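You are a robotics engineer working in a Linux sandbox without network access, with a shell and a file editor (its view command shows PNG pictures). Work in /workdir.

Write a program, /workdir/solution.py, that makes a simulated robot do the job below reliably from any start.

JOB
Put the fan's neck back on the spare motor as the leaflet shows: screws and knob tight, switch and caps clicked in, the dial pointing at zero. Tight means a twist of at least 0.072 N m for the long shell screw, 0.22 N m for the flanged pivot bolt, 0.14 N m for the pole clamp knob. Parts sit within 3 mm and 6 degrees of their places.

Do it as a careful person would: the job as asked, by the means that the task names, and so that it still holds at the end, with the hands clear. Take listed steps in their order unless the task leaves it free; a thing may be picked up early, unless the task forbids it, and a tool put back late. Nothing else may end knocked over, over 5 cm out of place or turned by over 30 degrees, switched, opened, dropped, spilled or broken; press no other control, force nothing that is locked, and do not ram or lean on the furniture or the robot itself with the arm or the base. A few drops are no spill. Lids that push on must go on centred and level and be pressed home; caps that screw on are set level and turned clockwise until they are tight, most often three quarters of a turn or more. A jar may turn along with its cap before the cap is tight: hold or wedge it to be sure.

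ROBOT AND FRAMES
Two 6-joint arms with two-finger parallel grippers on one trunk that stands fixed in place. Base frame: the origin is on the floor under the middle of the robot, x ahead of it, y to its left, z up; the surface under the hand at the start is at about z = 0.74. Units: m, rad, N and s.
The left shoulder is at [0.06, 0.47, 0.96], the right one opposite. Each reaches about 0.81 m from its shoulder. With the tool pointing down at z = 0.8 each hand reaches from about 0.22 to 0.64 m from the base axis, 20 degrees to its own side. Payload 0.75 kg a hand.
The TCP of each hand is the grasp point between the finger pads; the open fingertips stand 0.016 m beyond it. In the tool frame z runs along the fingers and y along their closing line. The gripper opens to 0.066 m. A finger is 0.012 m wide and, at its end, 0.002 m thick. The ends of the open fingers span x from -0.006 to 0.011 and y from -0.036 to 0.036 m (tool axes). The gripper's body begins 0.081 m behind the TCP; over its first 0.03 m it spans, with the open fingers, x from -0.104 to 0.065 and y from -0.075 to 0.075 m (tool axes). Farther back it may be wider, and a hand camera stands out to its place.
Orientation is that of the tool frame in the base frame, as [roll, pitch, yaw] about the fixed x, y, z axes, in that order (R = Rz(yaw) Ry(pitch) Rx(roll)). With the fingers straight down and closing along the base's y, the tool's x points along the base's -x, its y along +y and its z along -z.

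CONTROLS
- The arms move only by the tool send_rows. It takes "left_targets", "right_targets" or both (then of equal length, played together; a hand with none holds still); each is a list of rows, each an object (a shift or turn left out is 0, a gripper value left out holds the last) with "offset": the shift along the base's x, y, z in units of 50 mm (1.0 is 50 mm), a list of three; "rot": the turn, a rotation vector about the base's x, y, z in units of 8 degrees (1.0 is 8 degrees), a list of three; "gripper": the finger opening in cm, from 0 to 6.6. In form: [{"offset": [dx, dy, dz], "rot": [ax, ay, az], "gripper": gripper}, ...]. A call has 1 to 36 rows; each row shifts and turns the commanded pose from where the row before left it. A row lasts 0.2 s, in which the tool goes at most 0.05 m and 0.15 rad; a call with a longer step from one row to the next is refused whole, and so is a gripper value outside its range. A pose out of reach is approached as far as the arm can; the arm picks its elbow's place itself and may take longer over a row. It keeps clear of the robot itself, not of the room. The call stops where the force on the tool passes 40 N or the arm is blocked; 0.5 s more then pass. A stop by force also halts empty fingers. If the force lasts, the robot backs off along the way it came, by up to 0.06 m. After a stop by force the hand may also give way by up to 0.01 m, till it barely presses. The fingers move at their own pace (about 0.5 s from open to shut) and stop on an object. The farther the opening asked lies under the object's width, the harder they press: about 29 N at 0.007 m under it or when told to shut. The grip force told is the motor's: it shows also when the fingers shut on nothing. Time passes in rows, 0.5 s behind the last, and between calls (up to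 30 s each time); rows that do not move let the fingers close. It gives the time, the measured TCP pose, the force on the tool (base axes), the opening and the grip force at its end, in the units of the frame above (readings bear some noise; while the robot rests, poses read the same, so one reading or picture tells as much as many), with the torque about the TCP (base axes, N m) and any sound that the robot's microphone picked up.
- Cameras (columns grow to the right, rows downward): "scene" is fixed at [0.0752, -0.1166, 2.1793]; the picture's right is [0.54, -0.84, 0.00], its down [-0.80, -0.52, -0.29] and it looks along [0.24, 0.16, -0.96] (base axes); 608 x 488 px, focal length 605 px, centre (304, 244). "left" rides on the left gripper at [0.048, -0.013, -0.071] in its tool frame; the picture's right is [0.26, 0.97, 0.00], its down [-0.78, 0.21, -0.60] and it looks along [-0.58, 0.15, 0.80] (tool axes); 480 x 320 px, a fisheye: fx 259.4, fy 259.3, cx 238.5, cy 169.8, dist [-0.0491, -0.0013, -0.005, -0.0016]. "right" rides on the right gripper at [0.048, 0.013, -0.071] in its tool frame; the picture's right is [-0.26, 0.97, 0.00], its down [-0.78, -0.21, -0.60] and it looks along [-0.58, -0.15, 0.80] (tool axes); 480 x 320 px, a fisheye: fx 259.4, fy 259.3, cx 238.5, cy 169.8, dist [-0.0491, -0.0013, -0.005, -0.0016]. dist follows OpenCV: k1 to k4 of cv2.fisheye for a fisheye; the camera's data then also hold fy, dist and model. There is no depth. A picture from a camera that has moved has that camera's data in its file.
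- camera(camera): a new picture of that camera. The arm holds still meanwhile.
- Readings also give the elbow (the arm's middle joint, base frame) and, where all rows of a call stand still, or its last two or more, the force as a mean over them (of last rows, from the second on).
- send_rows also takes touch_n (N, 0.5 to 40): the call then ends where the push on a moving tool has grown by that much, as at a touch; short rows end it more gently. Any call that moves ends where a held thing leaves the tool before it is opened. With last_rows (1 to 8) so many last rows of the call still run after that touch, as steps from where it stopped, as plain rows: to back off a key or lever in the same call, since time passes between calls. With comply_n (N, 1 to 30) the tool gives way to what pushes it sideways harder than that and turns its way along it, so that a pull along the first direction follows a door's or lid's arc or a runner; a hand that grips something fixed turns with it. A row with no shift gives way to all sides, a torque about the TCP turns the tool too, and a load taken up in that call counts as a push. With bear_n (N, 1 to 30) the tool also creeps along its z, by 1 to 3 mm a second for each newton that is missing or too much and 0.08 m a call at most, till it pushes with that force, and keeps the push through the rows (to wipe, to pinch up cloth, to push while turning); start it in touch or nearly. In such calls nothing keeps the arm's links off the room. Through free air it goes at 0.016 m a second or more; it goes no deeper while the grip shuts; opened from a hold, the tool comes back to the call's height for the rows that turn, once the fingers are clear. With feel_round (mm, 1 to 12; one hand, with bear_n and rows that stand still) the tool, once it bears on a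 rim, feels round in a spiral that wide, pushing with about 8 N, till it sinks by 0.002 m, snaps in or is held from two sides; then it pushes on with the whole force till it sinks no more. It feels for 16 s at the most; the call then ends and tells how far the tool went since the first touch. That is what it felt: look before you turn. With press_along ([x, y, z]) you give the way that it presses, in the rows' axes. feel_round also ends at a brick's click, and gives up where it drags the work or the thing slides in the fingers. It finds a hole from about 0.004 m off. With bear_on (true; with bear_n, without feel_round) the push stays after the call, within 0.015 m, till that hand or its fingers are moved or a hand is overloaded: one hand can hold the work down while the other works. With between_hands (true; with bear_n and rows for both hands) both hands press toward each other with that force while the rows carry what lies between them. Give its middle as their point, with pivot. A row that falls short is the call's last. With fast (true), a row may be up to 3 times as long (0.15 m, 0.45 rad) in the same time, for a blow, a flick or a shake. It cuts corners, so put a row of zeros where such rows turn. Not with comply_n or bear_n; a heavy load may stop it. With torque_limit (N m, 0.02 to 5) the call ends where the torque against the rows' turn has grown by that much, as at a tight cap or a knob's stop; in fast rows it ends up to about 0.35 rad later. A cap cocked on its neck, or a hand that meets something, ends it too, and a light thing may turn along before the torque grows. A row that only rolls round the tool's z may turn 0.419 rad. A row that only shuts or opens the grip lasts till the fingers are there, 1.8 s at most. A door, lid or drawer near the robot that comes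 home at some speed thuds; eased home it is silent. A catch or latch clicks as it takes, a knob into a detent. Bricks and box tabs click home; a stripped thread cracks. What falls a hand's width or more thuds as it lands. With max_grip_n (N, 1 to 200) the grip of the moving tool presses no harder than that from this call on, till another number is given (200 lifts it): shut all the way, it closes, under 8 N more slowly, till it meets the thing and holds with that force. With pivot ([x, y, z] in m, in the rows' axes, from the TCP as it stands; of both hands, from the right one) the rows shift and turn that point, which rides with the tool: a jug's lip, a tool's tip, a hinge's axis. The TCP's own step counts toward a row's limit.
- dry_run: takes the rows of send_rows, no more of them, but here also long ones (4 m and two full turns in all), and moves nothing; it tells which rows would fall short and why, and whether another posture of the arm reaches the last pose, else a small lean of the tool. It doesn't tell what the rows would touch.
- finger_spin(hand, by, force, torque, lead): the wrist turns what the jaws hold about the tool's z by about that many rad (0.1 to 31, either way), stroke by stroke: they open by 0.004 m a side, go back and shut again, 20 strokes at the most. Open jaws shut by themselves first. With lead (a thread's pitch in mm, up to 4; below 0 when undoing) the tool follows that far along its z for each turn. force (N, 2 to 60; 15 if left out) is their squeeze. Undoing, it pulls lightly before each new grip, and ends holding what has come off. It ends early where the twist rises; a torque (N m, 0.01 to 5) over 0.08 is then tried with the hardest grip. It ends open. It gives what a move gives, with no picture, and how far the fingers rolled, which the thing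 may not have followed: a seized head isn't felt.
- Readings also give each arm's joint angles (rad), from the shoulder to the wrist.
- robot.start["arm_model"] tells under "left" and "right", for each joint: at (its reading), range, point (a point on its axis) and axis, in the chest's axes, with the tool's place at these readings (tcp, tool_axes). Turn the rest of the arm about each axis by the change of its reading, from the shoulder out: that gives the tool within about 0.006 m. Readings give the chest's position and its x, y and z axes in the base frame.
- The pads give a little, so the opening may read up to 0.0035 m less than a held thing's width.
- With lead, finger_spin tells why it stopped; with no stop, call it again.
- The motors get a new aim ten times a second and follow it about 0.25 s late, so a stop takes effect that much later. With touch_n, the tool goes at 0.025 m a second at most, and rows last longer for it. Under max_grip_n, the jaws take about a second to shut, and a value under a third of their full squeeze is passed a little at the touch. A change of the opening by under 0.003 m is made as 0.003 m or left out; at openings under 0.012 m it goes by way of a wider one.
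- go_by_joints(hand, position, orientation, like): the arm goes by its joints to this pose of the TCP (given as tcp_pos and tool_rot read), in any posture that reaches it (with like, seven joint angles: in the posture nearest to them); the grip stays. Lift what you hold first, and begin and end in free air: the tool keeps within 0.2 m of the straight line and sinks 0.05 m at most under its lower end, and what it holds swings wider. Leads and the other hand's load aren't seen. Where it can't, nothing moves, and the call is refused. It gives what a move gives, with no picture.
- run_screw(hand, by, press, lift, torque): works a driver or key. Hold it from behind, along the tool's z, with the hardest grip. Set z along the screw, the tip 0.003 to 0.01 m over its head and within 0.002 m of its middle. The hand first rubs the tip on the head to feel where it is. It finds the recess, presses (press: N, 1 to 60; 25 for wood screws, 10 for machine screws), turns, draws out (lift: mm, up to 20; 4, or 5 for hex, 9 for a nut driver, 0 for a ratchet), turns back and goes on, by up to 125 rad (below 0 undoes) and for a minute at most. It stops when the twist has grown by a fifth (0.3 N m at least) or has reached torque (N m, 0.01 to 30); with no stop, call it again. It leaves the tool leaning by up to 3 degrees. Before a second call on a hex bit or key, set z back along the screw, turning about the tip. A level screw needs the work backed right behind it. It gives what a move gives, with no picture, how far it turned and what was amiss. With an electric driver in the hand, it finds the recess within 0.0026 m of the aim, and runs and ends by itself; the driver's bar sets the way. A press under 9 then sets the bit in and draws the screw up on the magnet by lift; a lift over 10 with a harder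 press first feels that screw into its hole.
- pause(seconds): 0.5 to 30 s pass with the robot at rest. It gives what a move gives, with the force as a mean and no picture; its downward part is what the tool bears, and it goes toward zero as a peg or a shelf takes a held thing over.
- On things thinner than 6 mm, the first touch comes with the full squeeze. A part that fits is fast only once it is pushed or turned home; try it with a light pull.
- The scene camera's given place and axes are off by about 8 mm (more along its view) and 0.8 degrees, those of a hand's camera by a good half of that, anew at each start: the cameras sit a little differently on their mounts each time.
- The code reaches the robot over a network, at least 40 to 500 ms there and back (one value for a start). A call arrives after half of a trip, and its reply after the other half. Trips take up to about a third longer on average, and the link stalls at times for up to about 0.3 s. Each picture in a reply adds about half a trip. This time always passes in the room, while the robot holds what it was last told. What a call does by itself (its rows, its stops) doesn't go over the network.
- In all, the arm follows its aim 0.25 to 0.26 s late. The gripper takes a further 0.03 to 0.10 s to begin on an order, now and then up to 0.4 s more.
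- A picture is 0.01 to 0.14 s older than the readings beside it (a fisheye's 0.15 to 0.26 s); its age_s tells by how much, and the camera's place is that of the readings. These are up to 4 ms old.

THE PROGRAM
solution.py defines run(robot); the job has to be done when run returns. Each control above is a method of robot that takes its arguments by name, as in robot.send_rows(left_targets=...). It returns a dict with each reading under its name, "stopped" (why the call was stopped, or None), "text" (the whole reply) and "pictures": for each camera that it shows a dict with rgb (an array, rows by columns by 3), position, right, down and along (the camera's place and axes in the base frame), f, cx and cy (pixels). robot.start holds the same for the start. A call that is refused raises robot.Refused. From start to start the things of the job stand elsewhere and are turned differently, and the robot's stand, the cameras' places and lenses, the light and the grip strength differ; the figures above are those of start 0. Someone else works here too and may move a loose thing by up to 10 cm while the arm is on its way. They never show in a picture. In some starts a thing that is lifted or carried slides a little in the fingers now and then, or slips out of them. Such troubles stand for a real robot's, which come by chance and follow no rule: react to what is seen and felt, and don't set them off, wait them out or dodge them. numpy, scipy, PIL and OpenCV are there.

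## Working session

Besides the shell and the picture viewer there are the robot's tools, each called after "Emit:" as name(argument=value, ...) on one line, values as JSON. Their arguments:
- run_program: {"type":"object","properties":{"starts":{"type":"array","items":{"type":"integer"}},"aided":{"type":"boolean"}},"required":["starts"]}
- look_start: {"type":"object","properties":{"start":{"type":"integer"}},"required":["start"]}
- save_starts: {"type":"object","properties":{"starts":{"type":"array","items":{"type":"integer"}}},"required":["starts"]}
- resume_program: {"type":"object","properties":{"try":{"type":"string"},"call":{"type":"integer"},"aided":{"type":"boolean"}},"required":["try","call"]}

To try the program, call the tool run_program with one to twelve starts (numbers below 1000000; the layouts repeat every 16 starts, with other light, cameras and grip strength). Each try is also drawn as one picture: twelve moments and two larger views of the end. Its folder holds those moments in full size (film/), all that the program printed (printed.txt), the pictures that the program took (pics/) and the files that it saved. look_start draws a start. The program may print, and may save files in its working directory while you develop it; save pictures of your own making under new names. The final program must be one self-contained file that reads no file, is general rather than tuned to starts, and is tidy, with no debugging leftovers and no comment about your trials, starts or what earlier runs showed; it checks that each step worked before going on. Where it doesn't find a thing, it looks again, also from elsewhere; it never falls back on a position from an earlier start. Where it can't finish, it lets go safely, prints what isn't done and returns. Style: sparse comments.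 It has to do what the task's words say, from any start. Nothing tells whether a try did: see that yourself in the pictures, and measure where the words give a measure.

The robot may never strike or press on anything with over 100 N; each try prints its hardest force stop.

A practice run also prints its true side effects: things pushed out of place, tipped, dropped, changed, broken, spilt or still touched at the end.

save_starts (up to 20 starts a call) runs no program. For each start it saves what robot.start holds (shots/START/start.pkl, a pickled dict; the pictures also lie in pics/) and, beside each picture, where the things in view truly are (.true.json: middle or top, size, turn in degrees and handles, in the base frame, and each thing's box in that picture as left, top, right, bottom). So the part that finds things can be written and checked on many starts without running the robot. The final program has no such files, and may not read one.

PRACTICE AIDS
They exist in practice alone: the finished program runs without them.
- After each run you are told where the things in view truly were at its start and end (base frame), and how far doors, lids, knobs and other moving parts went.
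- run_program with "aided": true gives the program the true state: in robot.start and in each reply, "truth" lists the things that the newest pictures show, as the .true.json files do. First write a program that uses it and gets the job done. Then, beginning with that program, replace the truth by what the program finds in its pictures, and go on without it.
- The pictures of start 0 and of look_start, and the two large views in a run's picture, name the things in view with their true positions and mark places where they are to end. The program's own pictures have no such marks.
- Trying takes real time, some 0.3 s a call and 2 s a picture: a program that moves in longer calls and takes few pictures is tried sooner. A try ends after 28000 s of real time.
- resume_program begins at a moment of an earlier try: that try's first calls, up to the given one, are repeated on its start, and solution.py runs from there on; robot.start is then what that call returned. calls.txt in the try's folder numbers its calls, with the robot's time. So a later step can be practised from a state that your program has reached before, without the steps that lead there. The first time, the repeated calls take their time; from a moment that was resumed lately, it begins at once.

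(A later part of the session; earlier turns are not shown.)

```bash
cd /workdir; cat src/h_search.py
```

```text
# ---------------------------------------------------------------- looking for things

HIGH_VIEWS = ((0.33, 0.20, -10, 15), (0.42, 0.36, -80, 10), (0.50, 0.22, -150, 25), (0.33, 0.06, 40, 10))
# The switch takes the dial one way round only, but its four sides look alike. Its zero is taken to be on the side that it lies on,
# or if it stands, on the side that needs the least turn. Its x axis points away from that side.
AS_FOUND = np.outer([0, -1, 3, 0], [1, 0, 0, 0])
# What a fit has to be worth.
LIKELY, SURE = 1.25, 2.1


def pointing(T, pictures):
    """The dial's pose, turned so that its x axis lies along the white stripe."""
    turns = spun(2, np.arange(0, 360, 3) * DEG)
    spokes = (T @ turns @ np.array([[r * MM, 0, 23 * MM, 1] for r in (6, 8, 10, 12, 14)]).T).transpose(0, 2, 1)[..., :3]
    brightness = np.zeros(len(turns))
    for picture in pictures:
        uv = picture.project(apply(inv(picture.T), spokes)).astype("f4")
        blue = cv2.remap(picture.rgb, uv, None, cv2.INTER_LINEAR)[..., 2].astype(float)
        brightness += np.median(blue - np.maximum(np.roll(blue, 7, 0), np.roll(blue, -7, 0)), 1)
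    return T @ turns[brightness.argmax()]


def likeness(tints, colour):
    return 1 / (1 + (((tints[..., 1:] - colour) / [0.3, 1.5]) ** 2).sum(-1) ** 2)


def template(shape, rest):
    """Points in a resting shape, and points of free air beside it; thin limbs get more than their share."""
    step = np.clip(shape.radius / 20, 1.2 * MM, 2.5 * MM)
    corners = apply(rest, list(itertools.product(*zip(shape.low, shape.high))))
    plan = lattice(corners.min(0) - 9 * MM, corners.max(0) + 9 * MM, step) * [1, 1, 0]
    points = plan[:, :, None] + np.arange(step / 2, corners[:, 2].max(), step)[:, None] * EZ
    solid = shape.distance(apply(inv(rest), points)) < 0
    aside = ndimage.distance_transform_edt(~solid.any(2))[..., None] * step
    beside = (aside > 3.5 * MM) & (ndimage.distance_transform_edt(~solid) * step < 7.5 * MM)
    bulk = ndimage.gaussian_filter(solid * 1.0, 4 * MM / step)
    order = np.random.default_rng(0).exponential(size=solid.shape) * np.where(solid, bulk, 1)
    return [points[where][order[where].argsort()[:int(4000 * shape.radius)]] for where in (solid, beside)]


@functools.cache
def templates(part):
    rests = [pose(apply(rest, part.shape.middle) * [-1, -1, 0]) @ rest for rest in part.rests]
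    return [(rest, template(part.shape, rest)) for rest in rests]


def stencil(part):
    """A template in the part's own frame."""
    rest, points = templates(part)[0]
    return [apply(inv(rest), p) for p in points]


class Volume:
    """Voxels over the table, with the share to which pictures show something there, its redness and its brightness."""

    STEP, LEVELS = 2.5 * MM, 30

    def __init__(self, ground, pictures, wood, pale, things):
        """Before the wood anything shows, before the pale things only what is dark or red."""
        self.ground, self.views = ground, []
        for picture in pictures:
            depth = picture.depth_map([wood, *pale], things)
            bare_wood = picture.depth_map([wood], things) if pale else depth
            _, bare, far = picture.pixels(ground[::4, ::4].reshape(-1, 3), bare_wood)
            if len(far) > 30:
                tints = picture.tints(bare)
                tints[..., 0] *= (bare_wood > 0) | (tints[..., 1] > 0.15) | (tints[..., 2] < -1.1)
                self.views.append((picture, depth, tints))
        rough = self.sample(ground[::2, ::2, None] + np.array([3, 10, 20])[:, None] * MM * EZ)[..., 0].max(-1)
        rough = cv2.resize(rough, None, fx=2, fy=2)[:ground.shape[0], :ground.shape[1]]
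        near = ndimage.distance_transform_edt(rough < 0.2) * self.STEP + (ground[..., 2] > TABLE + 47 * MM)
        self.places = np.c_[np.argwhere(near < 10 * MM), ((ground[near < 10 * MM, 2] - TABLE) / self.STEP).round().astype(int)]
        feet = ground[near < 16 * MM] * [1, 1, 0] + TABLE * EZ
        self.voxels = np.zeros((*ground.shape[:2], self.LEVELS, 3), "f4")
        self.voxels[near < 16 * MM] = self.sample(feet[:, None] + (np.arange(self.LEVELS)[:, None] + 0.5) * self.STEP * EZ, 0.4)

    def sample(self, points, unseen=0.0):
        flat = points.reshape(-1, 3)
        sums, weights = np.zeros((len(flat), 3), "f4"), np.full(len(flat), 0.03, "f4")
        sums[:, 0] = weights * (1 - unseen) ** 2
        for picture, depth, tints in self.views:
            ids, pixels, far = picture.pixels(flat, depth)
            values, weight = tints[pixels], np.minimum(0.22 / far, 1) ** 3
            values[:, 0] = (1 - values[:, 0]) ** 2
            sums[ids] += values * weight[:, None]
            weights[ids] += weight
        sums /= weights[:, None]
        sums[:, 0] = 1 - np.sqrt(sums[:, 0])
        return sums.reshape(points.shape)

    def merits(self, part, points):
        """For each place, how well a template laid there agrees with what shows."""
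        strides = np.array([self.voxels.shape[1] * self.LEVELS, self.LEVELS, 1])
        voxels, places = self.voxels.reshape(-1, 3), (self.places @ strides)[:, None]
        inner, outer = (np.floor(p / self.STEP + [0.5, 0.5, 0]).astype(int) @ strides for p in points)
        first = voxels.take(places + inner[:16], 0, mode="clip").mean(1)
        merits = likeness(first, part.colour)
        likely = merits * first[:, 0] > 0.15
        inside, outside = (voxels.take(3 * (places[likely] + offsets), mode="clip").mean(1) for offsets in (inner, outer))
        merits[likely] *= inside - outside
        return merits * likely

    def guesses(self, part, count):
        """The likeliest poses of a part in each way that it can rest, each with its template."""
        for rest, points in templates(part) if len(self.places) else ():
            fold = part.fold if abs(rest[2, 2]) > 0.99 else 1
            yaws = np.arange(0, 360 / fold, 15 if part.shape.radius < 0.05 else 6)
            merits = np.array([self.merits(part, [apply(turn(EZ, yaw), p) for p in points]) for yaw in yaws])
            least = max(0.1, 0.35 * merits.max())
            for _ in range(count):
                i, j = np.unravel_index(merits.argmax(), merits.shape)
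                near = np.linalg.norm(self.places[:, :2] - self.places[j, :2], axis=1) * self.STEP < max(part.shape.radius, 22 * MM)
                for yaw in yaws[i] + np.array([0, 180, 90, -90] if fold == 1 else [0]):
                    i, j = np.unravel_index((merits * near * (np.abs(wrap(yaws - yaw)) < 40)[:, None]).argmax(), merits.shape)
                    if merits[i, j] > least and near[j]:
                        yield pose(self.ground[tuple(self.places[j, :2])]) @ turn(EZ, yaws[i]) @ rest, [apply(inv(rest), p) for p in points]
                merits[:, near] = 0

    def showing(self, point, count=4):
        """The pictures that show a point from nearest."""
        found = [p for p, depth, _ in self.views if len(p.pixels(point[None], depth)[0])]
        return sorted(found, key=lambda p: norm(p.T[:3, 3] - point))[:count]


class Search(Hands):
    def register(self, arm, pictures):
        """Finds the cradle in an arm's first pictures and calibrates the arm on it; tells whether they agree."""
        if self.bench.T is None:
            guesses = [pose(p) for p in lattice((0.43, -0.02), (0.56, 0.41), 0.06).reshape(-1, 3)]
        else:
            guesses = [self.bench.T @ shift(x, y) for x, y in ((0, 0), (30, 0), (-30, 0), (0, 30), (0, -30))]
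        for yaw in (0, -12, 12, -24, 24):
            fits = [(arm.compare(p, self.bench.shape, T @ turn(EZ, yaw), [], **WIDE_SEARCH), p) for p in pictures for T in guesses]
            fit, best = max(fits, key=lambda found: (found[0].score - 0.2) * found[0].count ** 0.5)
            note("register", fit.score, fit.count, np.array(sorted([f.score * 100 for f, _ in fits if f.count > 100])[::-1]))
            if fit.score > 0.3 and fit.count > 150:
                break
        else:
            return False
        first = self.bench.T is None
        if first:
            self.bench.T = pose([*fit.T[:2, 3], TABLE]) @ turn(EZ, heading(fit.T[:3, 0]))
        agreed = arm.learn(best, self.bench.T, fit) + sum(self.sight_bench(p) for p in pictures if p is not best)
        for _ in range(3 * first):
            self.bench.T = arm.recentre() @ self.bench.T
        self.driver.T = self.bench.T @ DRIVER_HOLE
        return agreed >= 3

    def volume(self, pictures, low, high, pale=()):
        return Volume(self.floor(lattice(low, high, Volume.STEP)), pictures, (self.wood, self.bench.T), pale, self.things())

    def find_leaflet(self, pictures):
        """Slides the leaflet's foot about till it covers no wood and has wood before and beside it."""
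        rough, self.leaflet.T = self.leaflet.T, None
        low = rough[:2, 3] - (0.2, 0.32)
        volume = self.volume(pictures, low, low + (0.36, 0.5))
        covered = volume.sample(volume.ground, 0.5)[..., 0]
        guesses = np.array([rough @ shift(x, y) @ turn(EZ, a) for x in range(-10, 150, 6) for y in range(-50, 70, 10) for a in range(-16, 17, 2)])
        merits = 0
        for sign, x, y in ((1, -90, -202), (-1, -103, -218)):
            points = np.vstack([line((x, y, 0), (x, 100, 0), 8), line((x, y, 0), (0, y, 0), 8)])[:, :3]
            cells = ((guesses[:, :2, :3] @ points.T + guesses[:, :2, 3:] - low[:, None]) / Volume.STEP).transpose(1, 0, 2)
            merits = merits + sign * ndimage.map_coordinates(covered, cells, order=0, cval=0.5).mean(1)
        note("leaflet", merits.max())
        self.leaflet.T, self.leaflet.sure = guesses[merits.argmax()] if merits.max() > 0.3 else rough, True

    def weigh(self, part, guesses, volume, askew=False):
        """Fits a part from each of the guesses, and tells what the passable fits are worth."""
        mm, degrees, blurs = (2.5, 7, (3, 2, 1)) if askew else ((2.5, 2.5, 0.7), (0.7, 0.7, 10), (2, 1))
        for T, (inner, outer) in guesses:
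            views = volume.showing(apply(T, part.shape.middle) + 8 * MM * EZ)
            if part is self.parts["dial"]:
                T = pointing(T, views)
            fit = Fit(part.shape, T, part.doubt(T, mm, degrees), views, self.things(), blurs)
            if fit.count > 90 and fit.score > 0.17:
                filled = volume.sample(apply(fit.T, np.vstack([inner, outer])), 0.4)[:, 0]
                merit = filled[:len(inner)].mean() - filled[len(inner):].mean()
                yield (fit.score - 0.12) * fit.count ** 0.3 + 2 * merit - askew, part, fit, views

    def identify(self, parts, volume):
        """Gives each of the parts the pose that the pictures bear out best, if any."""
        found = []
        for part in parts:
            guesses = list(volume.guesses(part, 3 + 24 // len(parts) if part.shape.radius < 0.05 else 3))
            guesses += [(T, stencil(part)) for T in part.last_seen]
            for thing, hole in ((self.parts["knob"], KNOB_HOLE), (self.driver, DRIVER_HOLE)):
                if part is thing:
                    guesses += [(self.bench.T @ hole @ turn(EZ, a), template(part.shape, np.eye(4))) for a in (0, 22)]
            found += self.weigh(part, guesses, volume)
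        note("found", found)
        for worth, part, fit, views in sorted(found, key=lambda f: -f[0]):
            if part.T is None and worth > LIKELY and not self.clashes(part, fit.T):
                leaning = Fit(part.shape, fit.T, part.doubt(fit.T, (1.5, 1.5, 2.5), (12, 12, 5)), views, self.things(), (2, 1, 1))
                part.T, part.sure = part.facing(leaning.T if leaning.score > 1.2 * fit.score else fit.T, AS_FOUND), worth > SURE
                part.last_seen = [fit.T]

    def slanted(self, part, volume, middle):
        """Distinct poses about a point, at any slant, in which a part rests on something and best fills what shows there."""
        def merits(poses):
            cells = ((p @ poses[:, :3, :3].transpose(0, 2, 1) + poses[:, None, :3, 3] - cube[0, 0, 0]) / step for p in points)
            inside, outside, gaps = (ndimage.map_coordinates(v, c.transpose(2, 0, 1), order=0) for v, c in zip((shown, shown, room), cells))
            return inside.mean(1) - outside.mean(1) - np.maximum(np.abs(gaps.min(1)) - step / 2, 0) / (30 * MM)

        def shaken(poses, share, turns):
            poses = poses @ pose(part.shape.middle) @ turns @ pose(-part.shape.middle)
            poses[:, :3, 3] += self.random.normal(0, share * part.shape.radius, (len(poses), 3))
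            return poses

        points, step = [*(p[:100] for p in stencil(part)), part.points[::1 + len(part.points) // 150]], part.shape.radius / 14
        cube = middle + (np.indices((64, 64, 64)).transpose(1, 2, 3, 0) - 32) * step
        room = np.minimum(self.distance(cube, self.things(), 10 * MM), cube[..., 2] - TABLE)
        shown = volume.sample(cube, 0.4)[..., 0] * (room > -1 * MM)
        yaws, heights, rolls = self.random.uniform(-1, 1, (3, 1500))
        poses = shaken(pose(middle - part.shape.middle), 0.25, spun(2, np.pi * yaws) @ spun(1, np.arccos(heights)) @ spun(2, np.pi * rolls))
        scores = merits(poses)
        for share in np.linspace(0.12, 0.04, 25):
            a, b, c = self.random.normal(0, 3 * DEG, (3, len(poses)))
            tried = shaken(poses, share, spun(0, a) @ spun(1, b) @ spun(2, c))
            new = merits(tried)
            poses[new > scores], scores = tried[new > scores], np.maximum(scores, new)
        for _ in range(60):
            T = poses[scores.argmax()]
            yield T
            scores[np.einsum("nij,mij->nm", poses[:, :3, :3], (T @ part.alike)[:, :3, :3]).max(1) > 1 + 2 * np.cos(14 * DEG)] -= 9

    def rummage(self, part, pictures, low, high):
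        """Looks for a part that may be propped on something or lie on the work itself, where most of its colour shows."""
        shells = [(p.shape, p.T) for p in self.parts.values() if p.fitted and p.colour == WHITE]
        before, part.T = part.T, None
        volume = self.volume(pictures, low, high, [(self.bench.shape, self.bench.T), *shells] * (part.colour[1] < 0))
        points = lattice(low, high, 5 * MM)[:, :, None] + np.arange(2.5, 160, 5)[:, None] * MM * EZ
        gaps = np.minimum(self.distance(points, self.things()), points[..., 2] - TABLE)
        near, amount, guesses, found = (gaps > 0) & (gaps < part.shape.radius), np.zeros(gaps.shape), [], []
        tints = volume.sample(points[near])
        amount[near] = tints[:, 0] ** 2 * likeness(tints, part.colour)
        amount = ndimage.gaussian_filter(amount, part.shape.radius / (15 * MM))
        for _ in range(2):
            middle = points[np.unravel_index(amount.argmax(), amount.shape)]
            note("peak", middle, amount.max())
            guesses += self.slanted(part, volume, middle)
            amount[np.linalg.norm(points - middle, axis=-1) < 1.5 * part.shape.radius] = 0
        for _ in range(4):
            found = sorted([*found, *self.weigh(part, zip(guesses, itertools.repeat(stencil(part))), volume, askew=True)], key=lambda f: -f[0])
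            guesses = [fit.T for _, _, fit, _ in found[:6]]
        note("found", found)
        note("rummaged", float(found[0][0]) if found else 0)
        worth = found[0][0] if found else 0
        part.T, part.sure = (part.facing(guesses[0], AS_FOUND), worth > SURE) if worth > LIKELY else (before, False)

    def locate(self, pictures, low, high, strayed=None):
        """Looks in a patch of the table for all parts that have no pose: the big ones first, the faint steel ones last."""
        for wanted in ((WHITE,), (BLACK, GREY, RED, BROWN, ORANGE), (STEEL,)):
            parts, before = [], None
            while parts != before:
                before, parts = parts, [p for p in (*self.parts.values(), self.driver) if p.T is None and p.colour in wanted]
                if parts and parts != before:
                    self.identify(parts, self.volume(pictures, low, high))
        if strayed and (strayed.T is None or not strayed.sure):
            self.rummage(strayed, pictures, low, high)

    def find_screws(self, pictures, least):
        """Looks for the screws in their rack."""
        for key, hole in SCREW_HOLES.items():
            part, T = self.parts[key], self.bench.T @ hole
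            if part.T is None:
                nearest = sorted(pictures, key=lambda p: -len(p.visible(part.shape, T, self.things())))[:4]
                fit = Fit(part.shape, T, part.doubt(T, 0.7, 0.5), nearest, self.things(), (2, 1))
                note("rack", fit.score, fit.count)
                if fit.score >= least:
                    part.T, part.sure = T, fit.score > 0.25

    def clashes(self, part, T):
        """Whether a part at that pose would share its place with another."""
        def covers(a, A, b, B):
            gap = apply(inv(A) @ B, b.middle) - a.middle
            return norm(gap) < 12 * MM or (np.abs(gap) < 0.4 * (a.high - a.low)).all()

        others = [(p.shape, p.T) for p in self.parts.values() if p.T is not None and p.shape.radius < 0.05]
        return any(covers(part.shape, T, *other) or covers(*other, part.shape, T) for other in others)

    def floor(self, points):
        """The points, moved up or down onto the table or the fixture that stands there."""
        local = apply(inv(self.bench.T), points.reshape(-1, 3)) * [1, 1, 0]
        origin = local.mean(0) + 8 * EZ
        rays = unit(local - origin)
        depth = np.minimum(self.bench.shape.hit(origin, rays), -8 / rays[:, 2])
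        return apply(self.bench.T, origin + rays * depth[:, None]).reshape(points.shape)

    def viewpoints(self, low, high, count=220):
        """Pairs of an arm and joint values from which its camera can safely look down on a patch."""
        found = []
        for arm in self.free_arms():
            draws = self.random.uniform([*low - 0.06, TABLE + 0.08, -np.pi, -0.5, -0.45], [*high + 0.03, TABLE + 0.25, np.pi, 0.8, 0.45], (3000, 6))
            tools = spun(2, draws[:, 3]) @ spun(1, draws[:, 4]) @ spun(0, draws[:, 5]) @ DOWN
            tools[:, :3, 3] = draws[:, :3]
            q = arm.joints(tools)
            q = q[arm.allows(q) & (arm.stretch(q) < REACH - 15 * MM) & (np.abs(q[:, 5]) < 2.6) & (np.abs(q[:, 3]) < 1)][:2 * count]
            if len(q):
                found += [(arm, v) for v in q[self.clearance(arm, q, WIDEST, self.things(), enough=30 * MM) > 29 * MM][:count]]
        return found

    def coverage(self, arm, q, cells, sharp):
        """How well a picture from there would show each of the cells: fully from the distance `sharp` or nearer."""
        picture = copy.copy(arm.lens)
        picture.q, picture.width, picture.blockers = q, WIDEST, []
        arm.place(picture)
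        X, rays = apply(inv(picture.T), cells), cells - picture.T[:3, 3]
        distance = np.linalg.norm(X, axis=1)
        worth = np.minimum((sharp / distance) ** 2, 1) * -rays[:, 2] / distance * picture.inside(picture.project(X), 20) * (distance < 0.42)
        ids = np.flatnonzero(worth)
        for aside in (-6 * MM, 6 * MM):
            worth[ids] *= ~picture.hidden(X[ids] + aside * EX, self.things(self.leaflet))
        return worth

    def tour(self, cells, need, count, sharp):
        """Takes pictures that between them show the cells in need, and lessens the need by what they show."""
        pool = self.viewpoints(cells[need > 0, :2].min(0), cells[need > 0, :2].max(0))
        worths = np.array([self.coverage(arm, q, cells, sharp) for arm, q in pool])
        eyes = np.array([arm.eye(q)[:3, 3] for arm, q in pool])
        chosen, fresh, pictures = [], np.ones(len(pool)), []
        for _ in range(min(count, len(pool))):
            best = int(((worths @ need + 1e-6) * fresh).argmax())
            chosen.append(pool[best])
            need *= 1 - 0.7 * worths[best]
            fresh = np.minimum(fresh, np.linalg.norm(eyes - eyes[best], axis=1) / 0.1)
        while chosen:
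            chosen.sort(key=lambda view: (view[0] is not self.busy, np.abs(view[1] - view[0].q) @ [3, 3, 3, 1, 1, 1]))
            arm, q = chosen.pop(0)
            with contextlib.suppress(Trouble):
                self.go(arm, arm.true(q), WIDEST)
            pictures.append(self.look(arm))
        for picture in pictures:
            picture.arm.place(picture)
        return pictures

    def patch(self, middle, size):
        """The corners of a square about a point, cut to the part of the table where things can lie, and cells on it."""
        corners = apply(self.bench.T, np.array([[TOP[0][0], -620, 0], [230, 540, 0]]) * MM)[:, :2]
        middle = np.clip(middle[:2], *corners)
        low, high = np.clip([middle - size, middle + size], *corners)
        cells = self.floor(lattice(low, high, 0.01 + 0.01 * min(size, 0.6))).reshape(-1, 3)
        return low, high, cells[cells[:, 2] < TABLE + 47 * MM] + 8 * MM * EZ

    def seek(self, middle, size, count, pictures=(), strayed=None):
        """Looks over a patch till all parts are found, or one that has strayed, and more closely at whatever else shows there."""
        wanted = [strayed] if strayed else self.parts.values()
        low, high, cells = self.patch(middle, size)
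        need = np.exp(-(np.linalg.norm(cells - middle, axis=1) / size) ** 2)
        pictures = [*pictures, *self.tour(cells, need, count, 0.25)]
        if not self.leaflet.sure:
            self.find_leaflet(pictures)
        for again in (True, True, False):
            for picture in pictures:
                picture.arm.place(picture)
            self.find_screws(pictures, 0 if again else 0.2)
            self.locate(pictures, low, high, strayed)
            doubtful = [part for part in wanted if part.T is None or not part.sure]
            if not again or not doubtful:
                break
            if all(part.T is not None for part in doubtful):
                spots = np.array([part.over(part.T, 4 * MM) for part in doubtful])
                pictures += self.tour(spots, np.ones(len(spots)), 1 + len(spots), 0.14)
                for part in doubtful:
                    part.T = None
                self.find_screws(pictures, 0.2)
                self.locate(pictures, low, high, strayed)
                if all(part.T is not None for part in doubtful):
                    break
            unexplained = self.volume(pictures, low, high).voxels[..., 0].max(2)
            index = ((cells[:, :2] - low) / Volume.STEP).T
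            need += ndimage.map_coordinates(ndimage.maximum_filter(unexplained, 5), index, order=0) > 0.45
            pictures += self.tour(cells, need, 2 + count // 3, 0.18)
        return all(part.T is not None for part in wanted)

    def regain(self, part):
        """Finds a part that has been moved or dropped, and checks on its loose neighbours."""
        middle = apply(self.seat_of("lower") if part.T is None else part.T, part.shape.middle)
        for size, count in ((0.14, 3), (0.3, 6), (1.2, 14)):
            low, high, _ = self.patch(middle, size)
            before = {p: p.T for p in (part, *self.parts.values())
                      if p is part or p.T is not None and not p.fitted and np.all((p.T[:2, 3] > low + 0.03) & (p.T[:2, 3] < high - 0.03))}
            for p in before:
                p.T = None
            found = self.seek(middle, size, count, strayed=part)
            for p, T in before.items():
                p.T = T if p.T is None else p.facing(p.T, AS_FOUND if T is None else T)
            if found:
                return
        raise Trouble(f"the {part.name} can't be found")

    def survey(self):
        """Calibrates both arms on the cradle and finds all parts."""
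        for arm in self.arms:
            arm.jump(self.parked(arm))
        pictures = self.calibrate(self.arms[0], 1) + self.calibrate(self.arms[1], -1)
        self.leaflet.T = self.bench.T @ shift(140, 340)
        self.seek(apply(self.bench.T, [-0.08, -0.15, 0]), 0.75, 14, pictures)
        for part in self.parts.values():
            if part.T is None:
                with contextlib.suppress(Trouble):
                    self.regain(part)

    def calibrate(self, arm, side):
        known = self.bench.T
        for aside in (0, -0.05, 0.05):
            pictures = []
            for x, y, yaw, lean in HIGH_VIEWS:
                self.go(arm, pose([x, side * (y + aside), TABLE + 0.28]) @ turn(EZ, side * yaw + 400 * aside) @ turn(EY, lean) @ DOWN, WIDEST)
                pictures.append(arm.picture())
                arm.sight_fingers(pictures[-1])
            for picture in pictures:
                arm.place(picture)
            if self.register(arm, pictures):
                return pictures
            arm.forget()
            self.bench.T = known
        raise Trouble("the cradle with the motor can't be found")
```

```bash
cd /workdir/dev; cat q25.py; cat mk.py; cat m_job.py; cat ed.py; grep -n "def about" -A6 ../src/a_geom.py; grep -n "def switch_shape" -A14 ../src/b_shapes.py
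```

```text
from lib import *
D=pickle.load(open('/tmp/sw.pkl','rb')); part=make_parts()['switch']; c=EZ*13.85*MM
FACES=[np.eye(4)]+[about(c,a*np.pi/2) for a in (EX,-EX,EY,-EY,2*EX)]
rows=[]
for run,d,T,bl,S,things,line in D:
    p=Picture(d); p.T,p.blockers=T,bl
    fits=[Fit(part.shape,P,part.doubt(P,(1.5,1.5,0.5),(0.7,0.7,3)),[p],things,(2,1)) for P in S@FACES if P[2,2]>-0.5]
    s=np.array([f.score for f in fits]); n=np.array([f.count for f in fits]); rows.append((s[0]/s[1:].max(),run,s,n,S[2,2],line[-50:]))
for r in sorted(rows,key=lambda r:r[0])[:14]+[rows[-1]]: print('%.2f'%r[0],*r[1:4],'%.0f'%r[4],r[5])
print(np.percentile([r[0] for r in rows],[5,10,25,50,90]))
# mk.py main.py "dict(...)"  -> development build ; mk.py final [path] -> plain build
import sys,glob,re
src=re.sub(r'~(?=-?\d)','',''.join(open(f).read() for f in sorted(glob.glob('/workdir/src/[a-y]_*.py'))))
R=lambda f:open('/workdir/dev/'+f).read()
if sys.argv[1]=='final':
    src=re.sub(r'(?m)^ *note\(.*\n','',src); compile(src,'s','exec'); assert 'note(' not in src
    open(sys.argv[2] if sys.argv[2:] else '/workdir/solution.py','w').write(src)
else: open('/workdir/solution.py','w').write("import os\nos.environ['OPENBLAS_NUM_THREADS']='1'\n"+src+R('aid.py')+R('hooks.py')+'CFG=%s\n'%sys.argv[2]+R(sys.argv[1]))
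def main(job):
    if not CFG.get('state'):
        job.survey()
        for k,p in job.parts.items(): say('seen',k,p.sure,'MISSING' if p.T is None else off_truth(p,p.T))
    if CFG.get('first'): exec(CFG['first'],globals(),dict(job=job))
    for key in CFG.get('steps',list(SEATS)):
        snapshot(key)
        try:
            if key in CFG.get('exp',()):
                if not job.parts[key].fitted: job.persist(key,job.advance)
                snapshot('turn_'+key); globals()['exp_'+key](job)
            else: job.fit_part(key)
        except Exception as e:
            say('FAILED',key,e if isinstance(e,Trouble) else traceback.format_exc()); print('FAILED',key,str(e)[:80])
            if any(a.held is job.driver for a in job.arms): break
            try: job.withdraw(job.busy)
            except Exception as e: say('no withdraw',e)
            if key in('lower','upper'): break
        if SPY.truth: say('RESULT',key,off_truth(job.parts[key],job.seat_of(key)))
    job.clear_hands()
def exp_screw2(job):
    if job.arms[0].held is None:
        for k in('screw1','screw2'): job.persist(k,job.twirl); snapshot('twirled')
        job.wield_driver(); snapshot('wield')
    for k in('screw1','screw2'): job.persist(k,job.drive)
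    snapshot('stow'); job.stow_driver()
def exp_drop(job,where):
    state=dict(first=True)
    def step(key):
        if state.pop('first',None):
            job.draw_driver(); arm=job.arms[1]
            if where=='carry': job.go(arm,pose(job.bench.T[:3,3]*[0,1,0]+[0.36,-0.2,TABLE+0.09]-(arm.tool@arm.grasp)[:3,3])@arm.tool)
            if where in('meet','cradle'): job.pass_left(); arm=job.arms[0]
            if where=='cradle': job.go(arm,job.stance(apply(job.bench.T,[-0.08,-0.07,0.13]),arm.grasp[:3,3],0.014,[arm])[1])
            snapshot('drop'); arm.grip(0.06); arm.play([arm.aim]*5); arm.grip(0); job.busy=arm
            raise Trouble('dropped on purpose')
        say('RETRIEVED'); job.wield_driver(); return job.stow_driver()
    try: job.persist('bolt',step)
    except Trouble as e: say('FAILED',e)
def _dropper():
    follow,settle=Arm.follow,Arm.settle
    def due(arm,mode):
        if arm.held is None or JOB is None: return None
        key=[k for k,p in dict(JOB.parts,driver=JOB.driver).items() if p is arm.held][0]; d=CFG.get('drops',{}).get(key)
        return (key,d[1]) if d and d[0]==mode else None
    def let_go(arm,key,path=None):
        w=arm.width; del CFG['drops'][key]; say('DROP',key,(apply(inv(JOB.bench.T)@arm.tool,PAD))*1000)
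        if path: follow(arm,path,w+0.012,free=False)
        else: arm.grip(w+0.012)
        arm.play([arm.aim]*2); arm.grip(0); raise Trouble('dropped on purpose')
    def new_follow(arm,path,*a,**k):
        import sys
        caller=sys._getframe(1).f_code.co_name; d=due(arm,'travel' if caller=='travel' else 'lift')
        if d and len(path)>2:
            n=int(np.clip(round(d[1]*len(path)),1,len(path)-1)); follow(arm,path[:n],free=False); let_go(arm,d[0],path[n:n+1])
        return follow(arm,path,*a,**k)
    def new_settle(arm,*a,**k):
        d=due(arm,'down')
        if d:
            arm.glide(pose(np.array([*d[1],4])*MM)@arm.tool); let_go(arm,d[0])
        return settle(arm,*a,**k)
    Arm.follow,Arm.settle=new_follow,new_settle
_dropper()
if CFG.get('nodrive'): TIGHTENED_AFTER.clear()
def shot(job,arm,part,name):
    p=arm.picture(); cv2.imwrite('ov/%04d_%s.jpg'%(SPY.n,name),p.rgb[::-1,::-1,::-1].clip(0,255).astype('u1'))
    for t in true_of(part) or (): say('TRUE',name,np.array(t['centre'])*1000,'tilt',t['tilt'],'yaw',t['yaw'],'w %.1f'%(arm.width*1000))
def exp_take(job,key,ring=True):
    import sys
    if ring: job.fit_part('ring')
    part,grip=job.parts[key],Arm.grip
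    def new(arm,opening,*a,**k):
        if sys._getframe(1).f_code.co_name=='take' and opening==0:
            shot(job,arm,part,'before'); snapshot('grip'); grip(arm,opening,*a,**k); shot(job,arm,part,'after')
        else: grip(arm,opening,*a,**k)
    Arm.grip=new
    snapshot('take'); take=job.snatch(part,job.things(part)); note('route',part,take,True); pickle.dump((take.arm.side,*take[2:],part.T),open('take.pkl','wb'))
    say('bite',part.bite(take.tool[None],part.widths[take.grip][None])*1000)
    try: job.take(part,take); print('TOOK')
    except Trouble as e: say('FAILED',e); print('FAILED',e)
    shot(job,take.arm,part,'lifted'); raise SystemExit
def exp_soft(job,force,then=None):
    part,arm=job.parts['sleeve'],job.arms[0]; T=arm.tool; row={"offset":[0,0,0],"rot":[0,0,0]}
    def squeeze(f):
        arm.moved(arm.aim,arm.robot.send_rows(left_targets=[dict(row,gripper=0)]+[row]*3,max_grip_n=f)); shot(job,arm,part,'after%d'%f); say('force',SPY.last['left_finger_force'])
    squeeze(force)
    if then: squeeze(then)
    arm.held,arm.grasp=part,inv(arm.tool)@part.T
    try: arm.glide(job.hover(arm,arm.tool,0.052,30*MM),10*MM,rest=1)
    except Trouble as e: say('FAILED',e)
    shot(job,arm,part,'lifted'); squeeze(200); print(open('log.txt').read()); raise SystemExit
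def exp_roll(job,ring=True):
    import sys
    if ring: job.fit_part('ring')
    part,grip,glide=job.parts['sleeve'],Arm.grip,Arm.glide
    def new(arm,opening,*a,**k):
        if sys._getframe(1).f_code.co_name=='take' and opening==0:
            shot(job,arm,part,'before'); snapshot('grip'); grip(arm,opening,*a,**k); shot(job,arm,part,'after')
        else: grip(arm,opening,*a,**k)
    def new_glide(arm,*a,**k):
        if sys._getframe(1).f_code.co_name=='roll_nearer':
            shot(job,arm,part,'rake0'); glide(arm,*a,**k); shot(job,arm,part,'rake1')
        else: glide(arm,*a,**k)
    Arm.grip,Arm.glide=new,new_glide
    snapshot('take')
    for i in range(4):
        take=job.snatch(part,job.things(part)); note('route',part,take,True)
        try:
            if job.roll_nearer(part,take.cost): continue
            say('bite',part.bite(take.tool[None],part.widths[take.grip][None])*1000)
            job.take(part,take); print('TOOK',i)
        except Trouble as e: say('FAILED',e); print('FAILED',e)
        break
    shot(job,take.arm,part,'lifted'); raise SystemExit
def exp_clear(job):
    import sys
    job.fit_part('ring')
    part,grip,glide=job.parts['sleeve'],Arm.grip,Arm.glide
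    def new(arm,opening,*a,**k):
        grip(arm,opening,*a,**k)
        if sys._getframe(1).f_code.co_name=='take' and opening==0: shot(job,arm,part,'after')
    def new_glide(arm,*a,**k):
        glide(arm,*a,**k)
        if sys._getframe(1).f_code.co_name=='roll_nearer': shot(job,arm,part,'rake1')
    Arm.grip,Arm.glide=new,new_glide
    snapshot('take'); job.clear_cradle(); say('SLEEVE',off_truth(part,part.T)); print('at',(part.T[:3,3]*1000).round())
import re
def sub(f,a,b,cnt=1):
    f='/workdir/'+(f if '/' in f else __import__('glob').glob('/workdir/src/'+f+'_*')[0][9:]); s=open(f).read(); assert a in s,('missing',a[:60]); open(f,'w').write(s.replace(a,b) if cnt==0 else s.replace(a,b,cnt))
def put(f,name,text):
    """Replaces the def/class of that name (at the indentation of text)."""
    f='/workdir/'+(f if '/' in f else __import__('glob').glob('/workdir/src/'+f+'_*')[0][9:]); s=open(f).read()
    m=re.search(r'^( *)(def|class) %s\b.*\n(?:(?:\1 .*)?\n)*'%name,s,re.M); assert m,name
    old=m.group(0); tail=old[len(old.rstrip('\n')):]
    open(f,'w').write(s[:m.start()]+(text.strip('\n')+tail if text.strip() else '')+s[m.end():])
80:def about(point, w):
81-    R = rot(w)
82-    return pose(point - R @ point, R)
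83-
84-
85-def skew(v):
86-    return np.array([[0, -v[2], v[1]], [v[2], 0, -v[0]], [-v[1], v[0], 0]])
131:def switch_shape():
132-    side, height = 27.5, 27.7
133-    tabs = [outline([apply(turn(EZ, a), [14.2, y + dy, z]) for dy, z in ((-2, 13.8), (2, 13.8), (2, 24), (-2, 24))])
134-            for a in range(0, 360, 90) for y in (-6, 6)]
135-    return Shape([box(side, side, (0, height)), tube(2.9, height, 61.5)], tabs)
136-
137-
138-def dial_shape():
139-    deck = 12.6
140-    stripe = outline([(x, y, 23) for x, y in ((4.5, -1.4), (16, -1.4), (16, 1.4), (4.5, 1.4))])
141-    return Shape([tube(17.0, 0, deck), box(32.7, 6.4, (deck, 22.9))], [stripe])
142-
143-
144-def bush_shape():
145-    neck, hole = 6.3, 3.2
```

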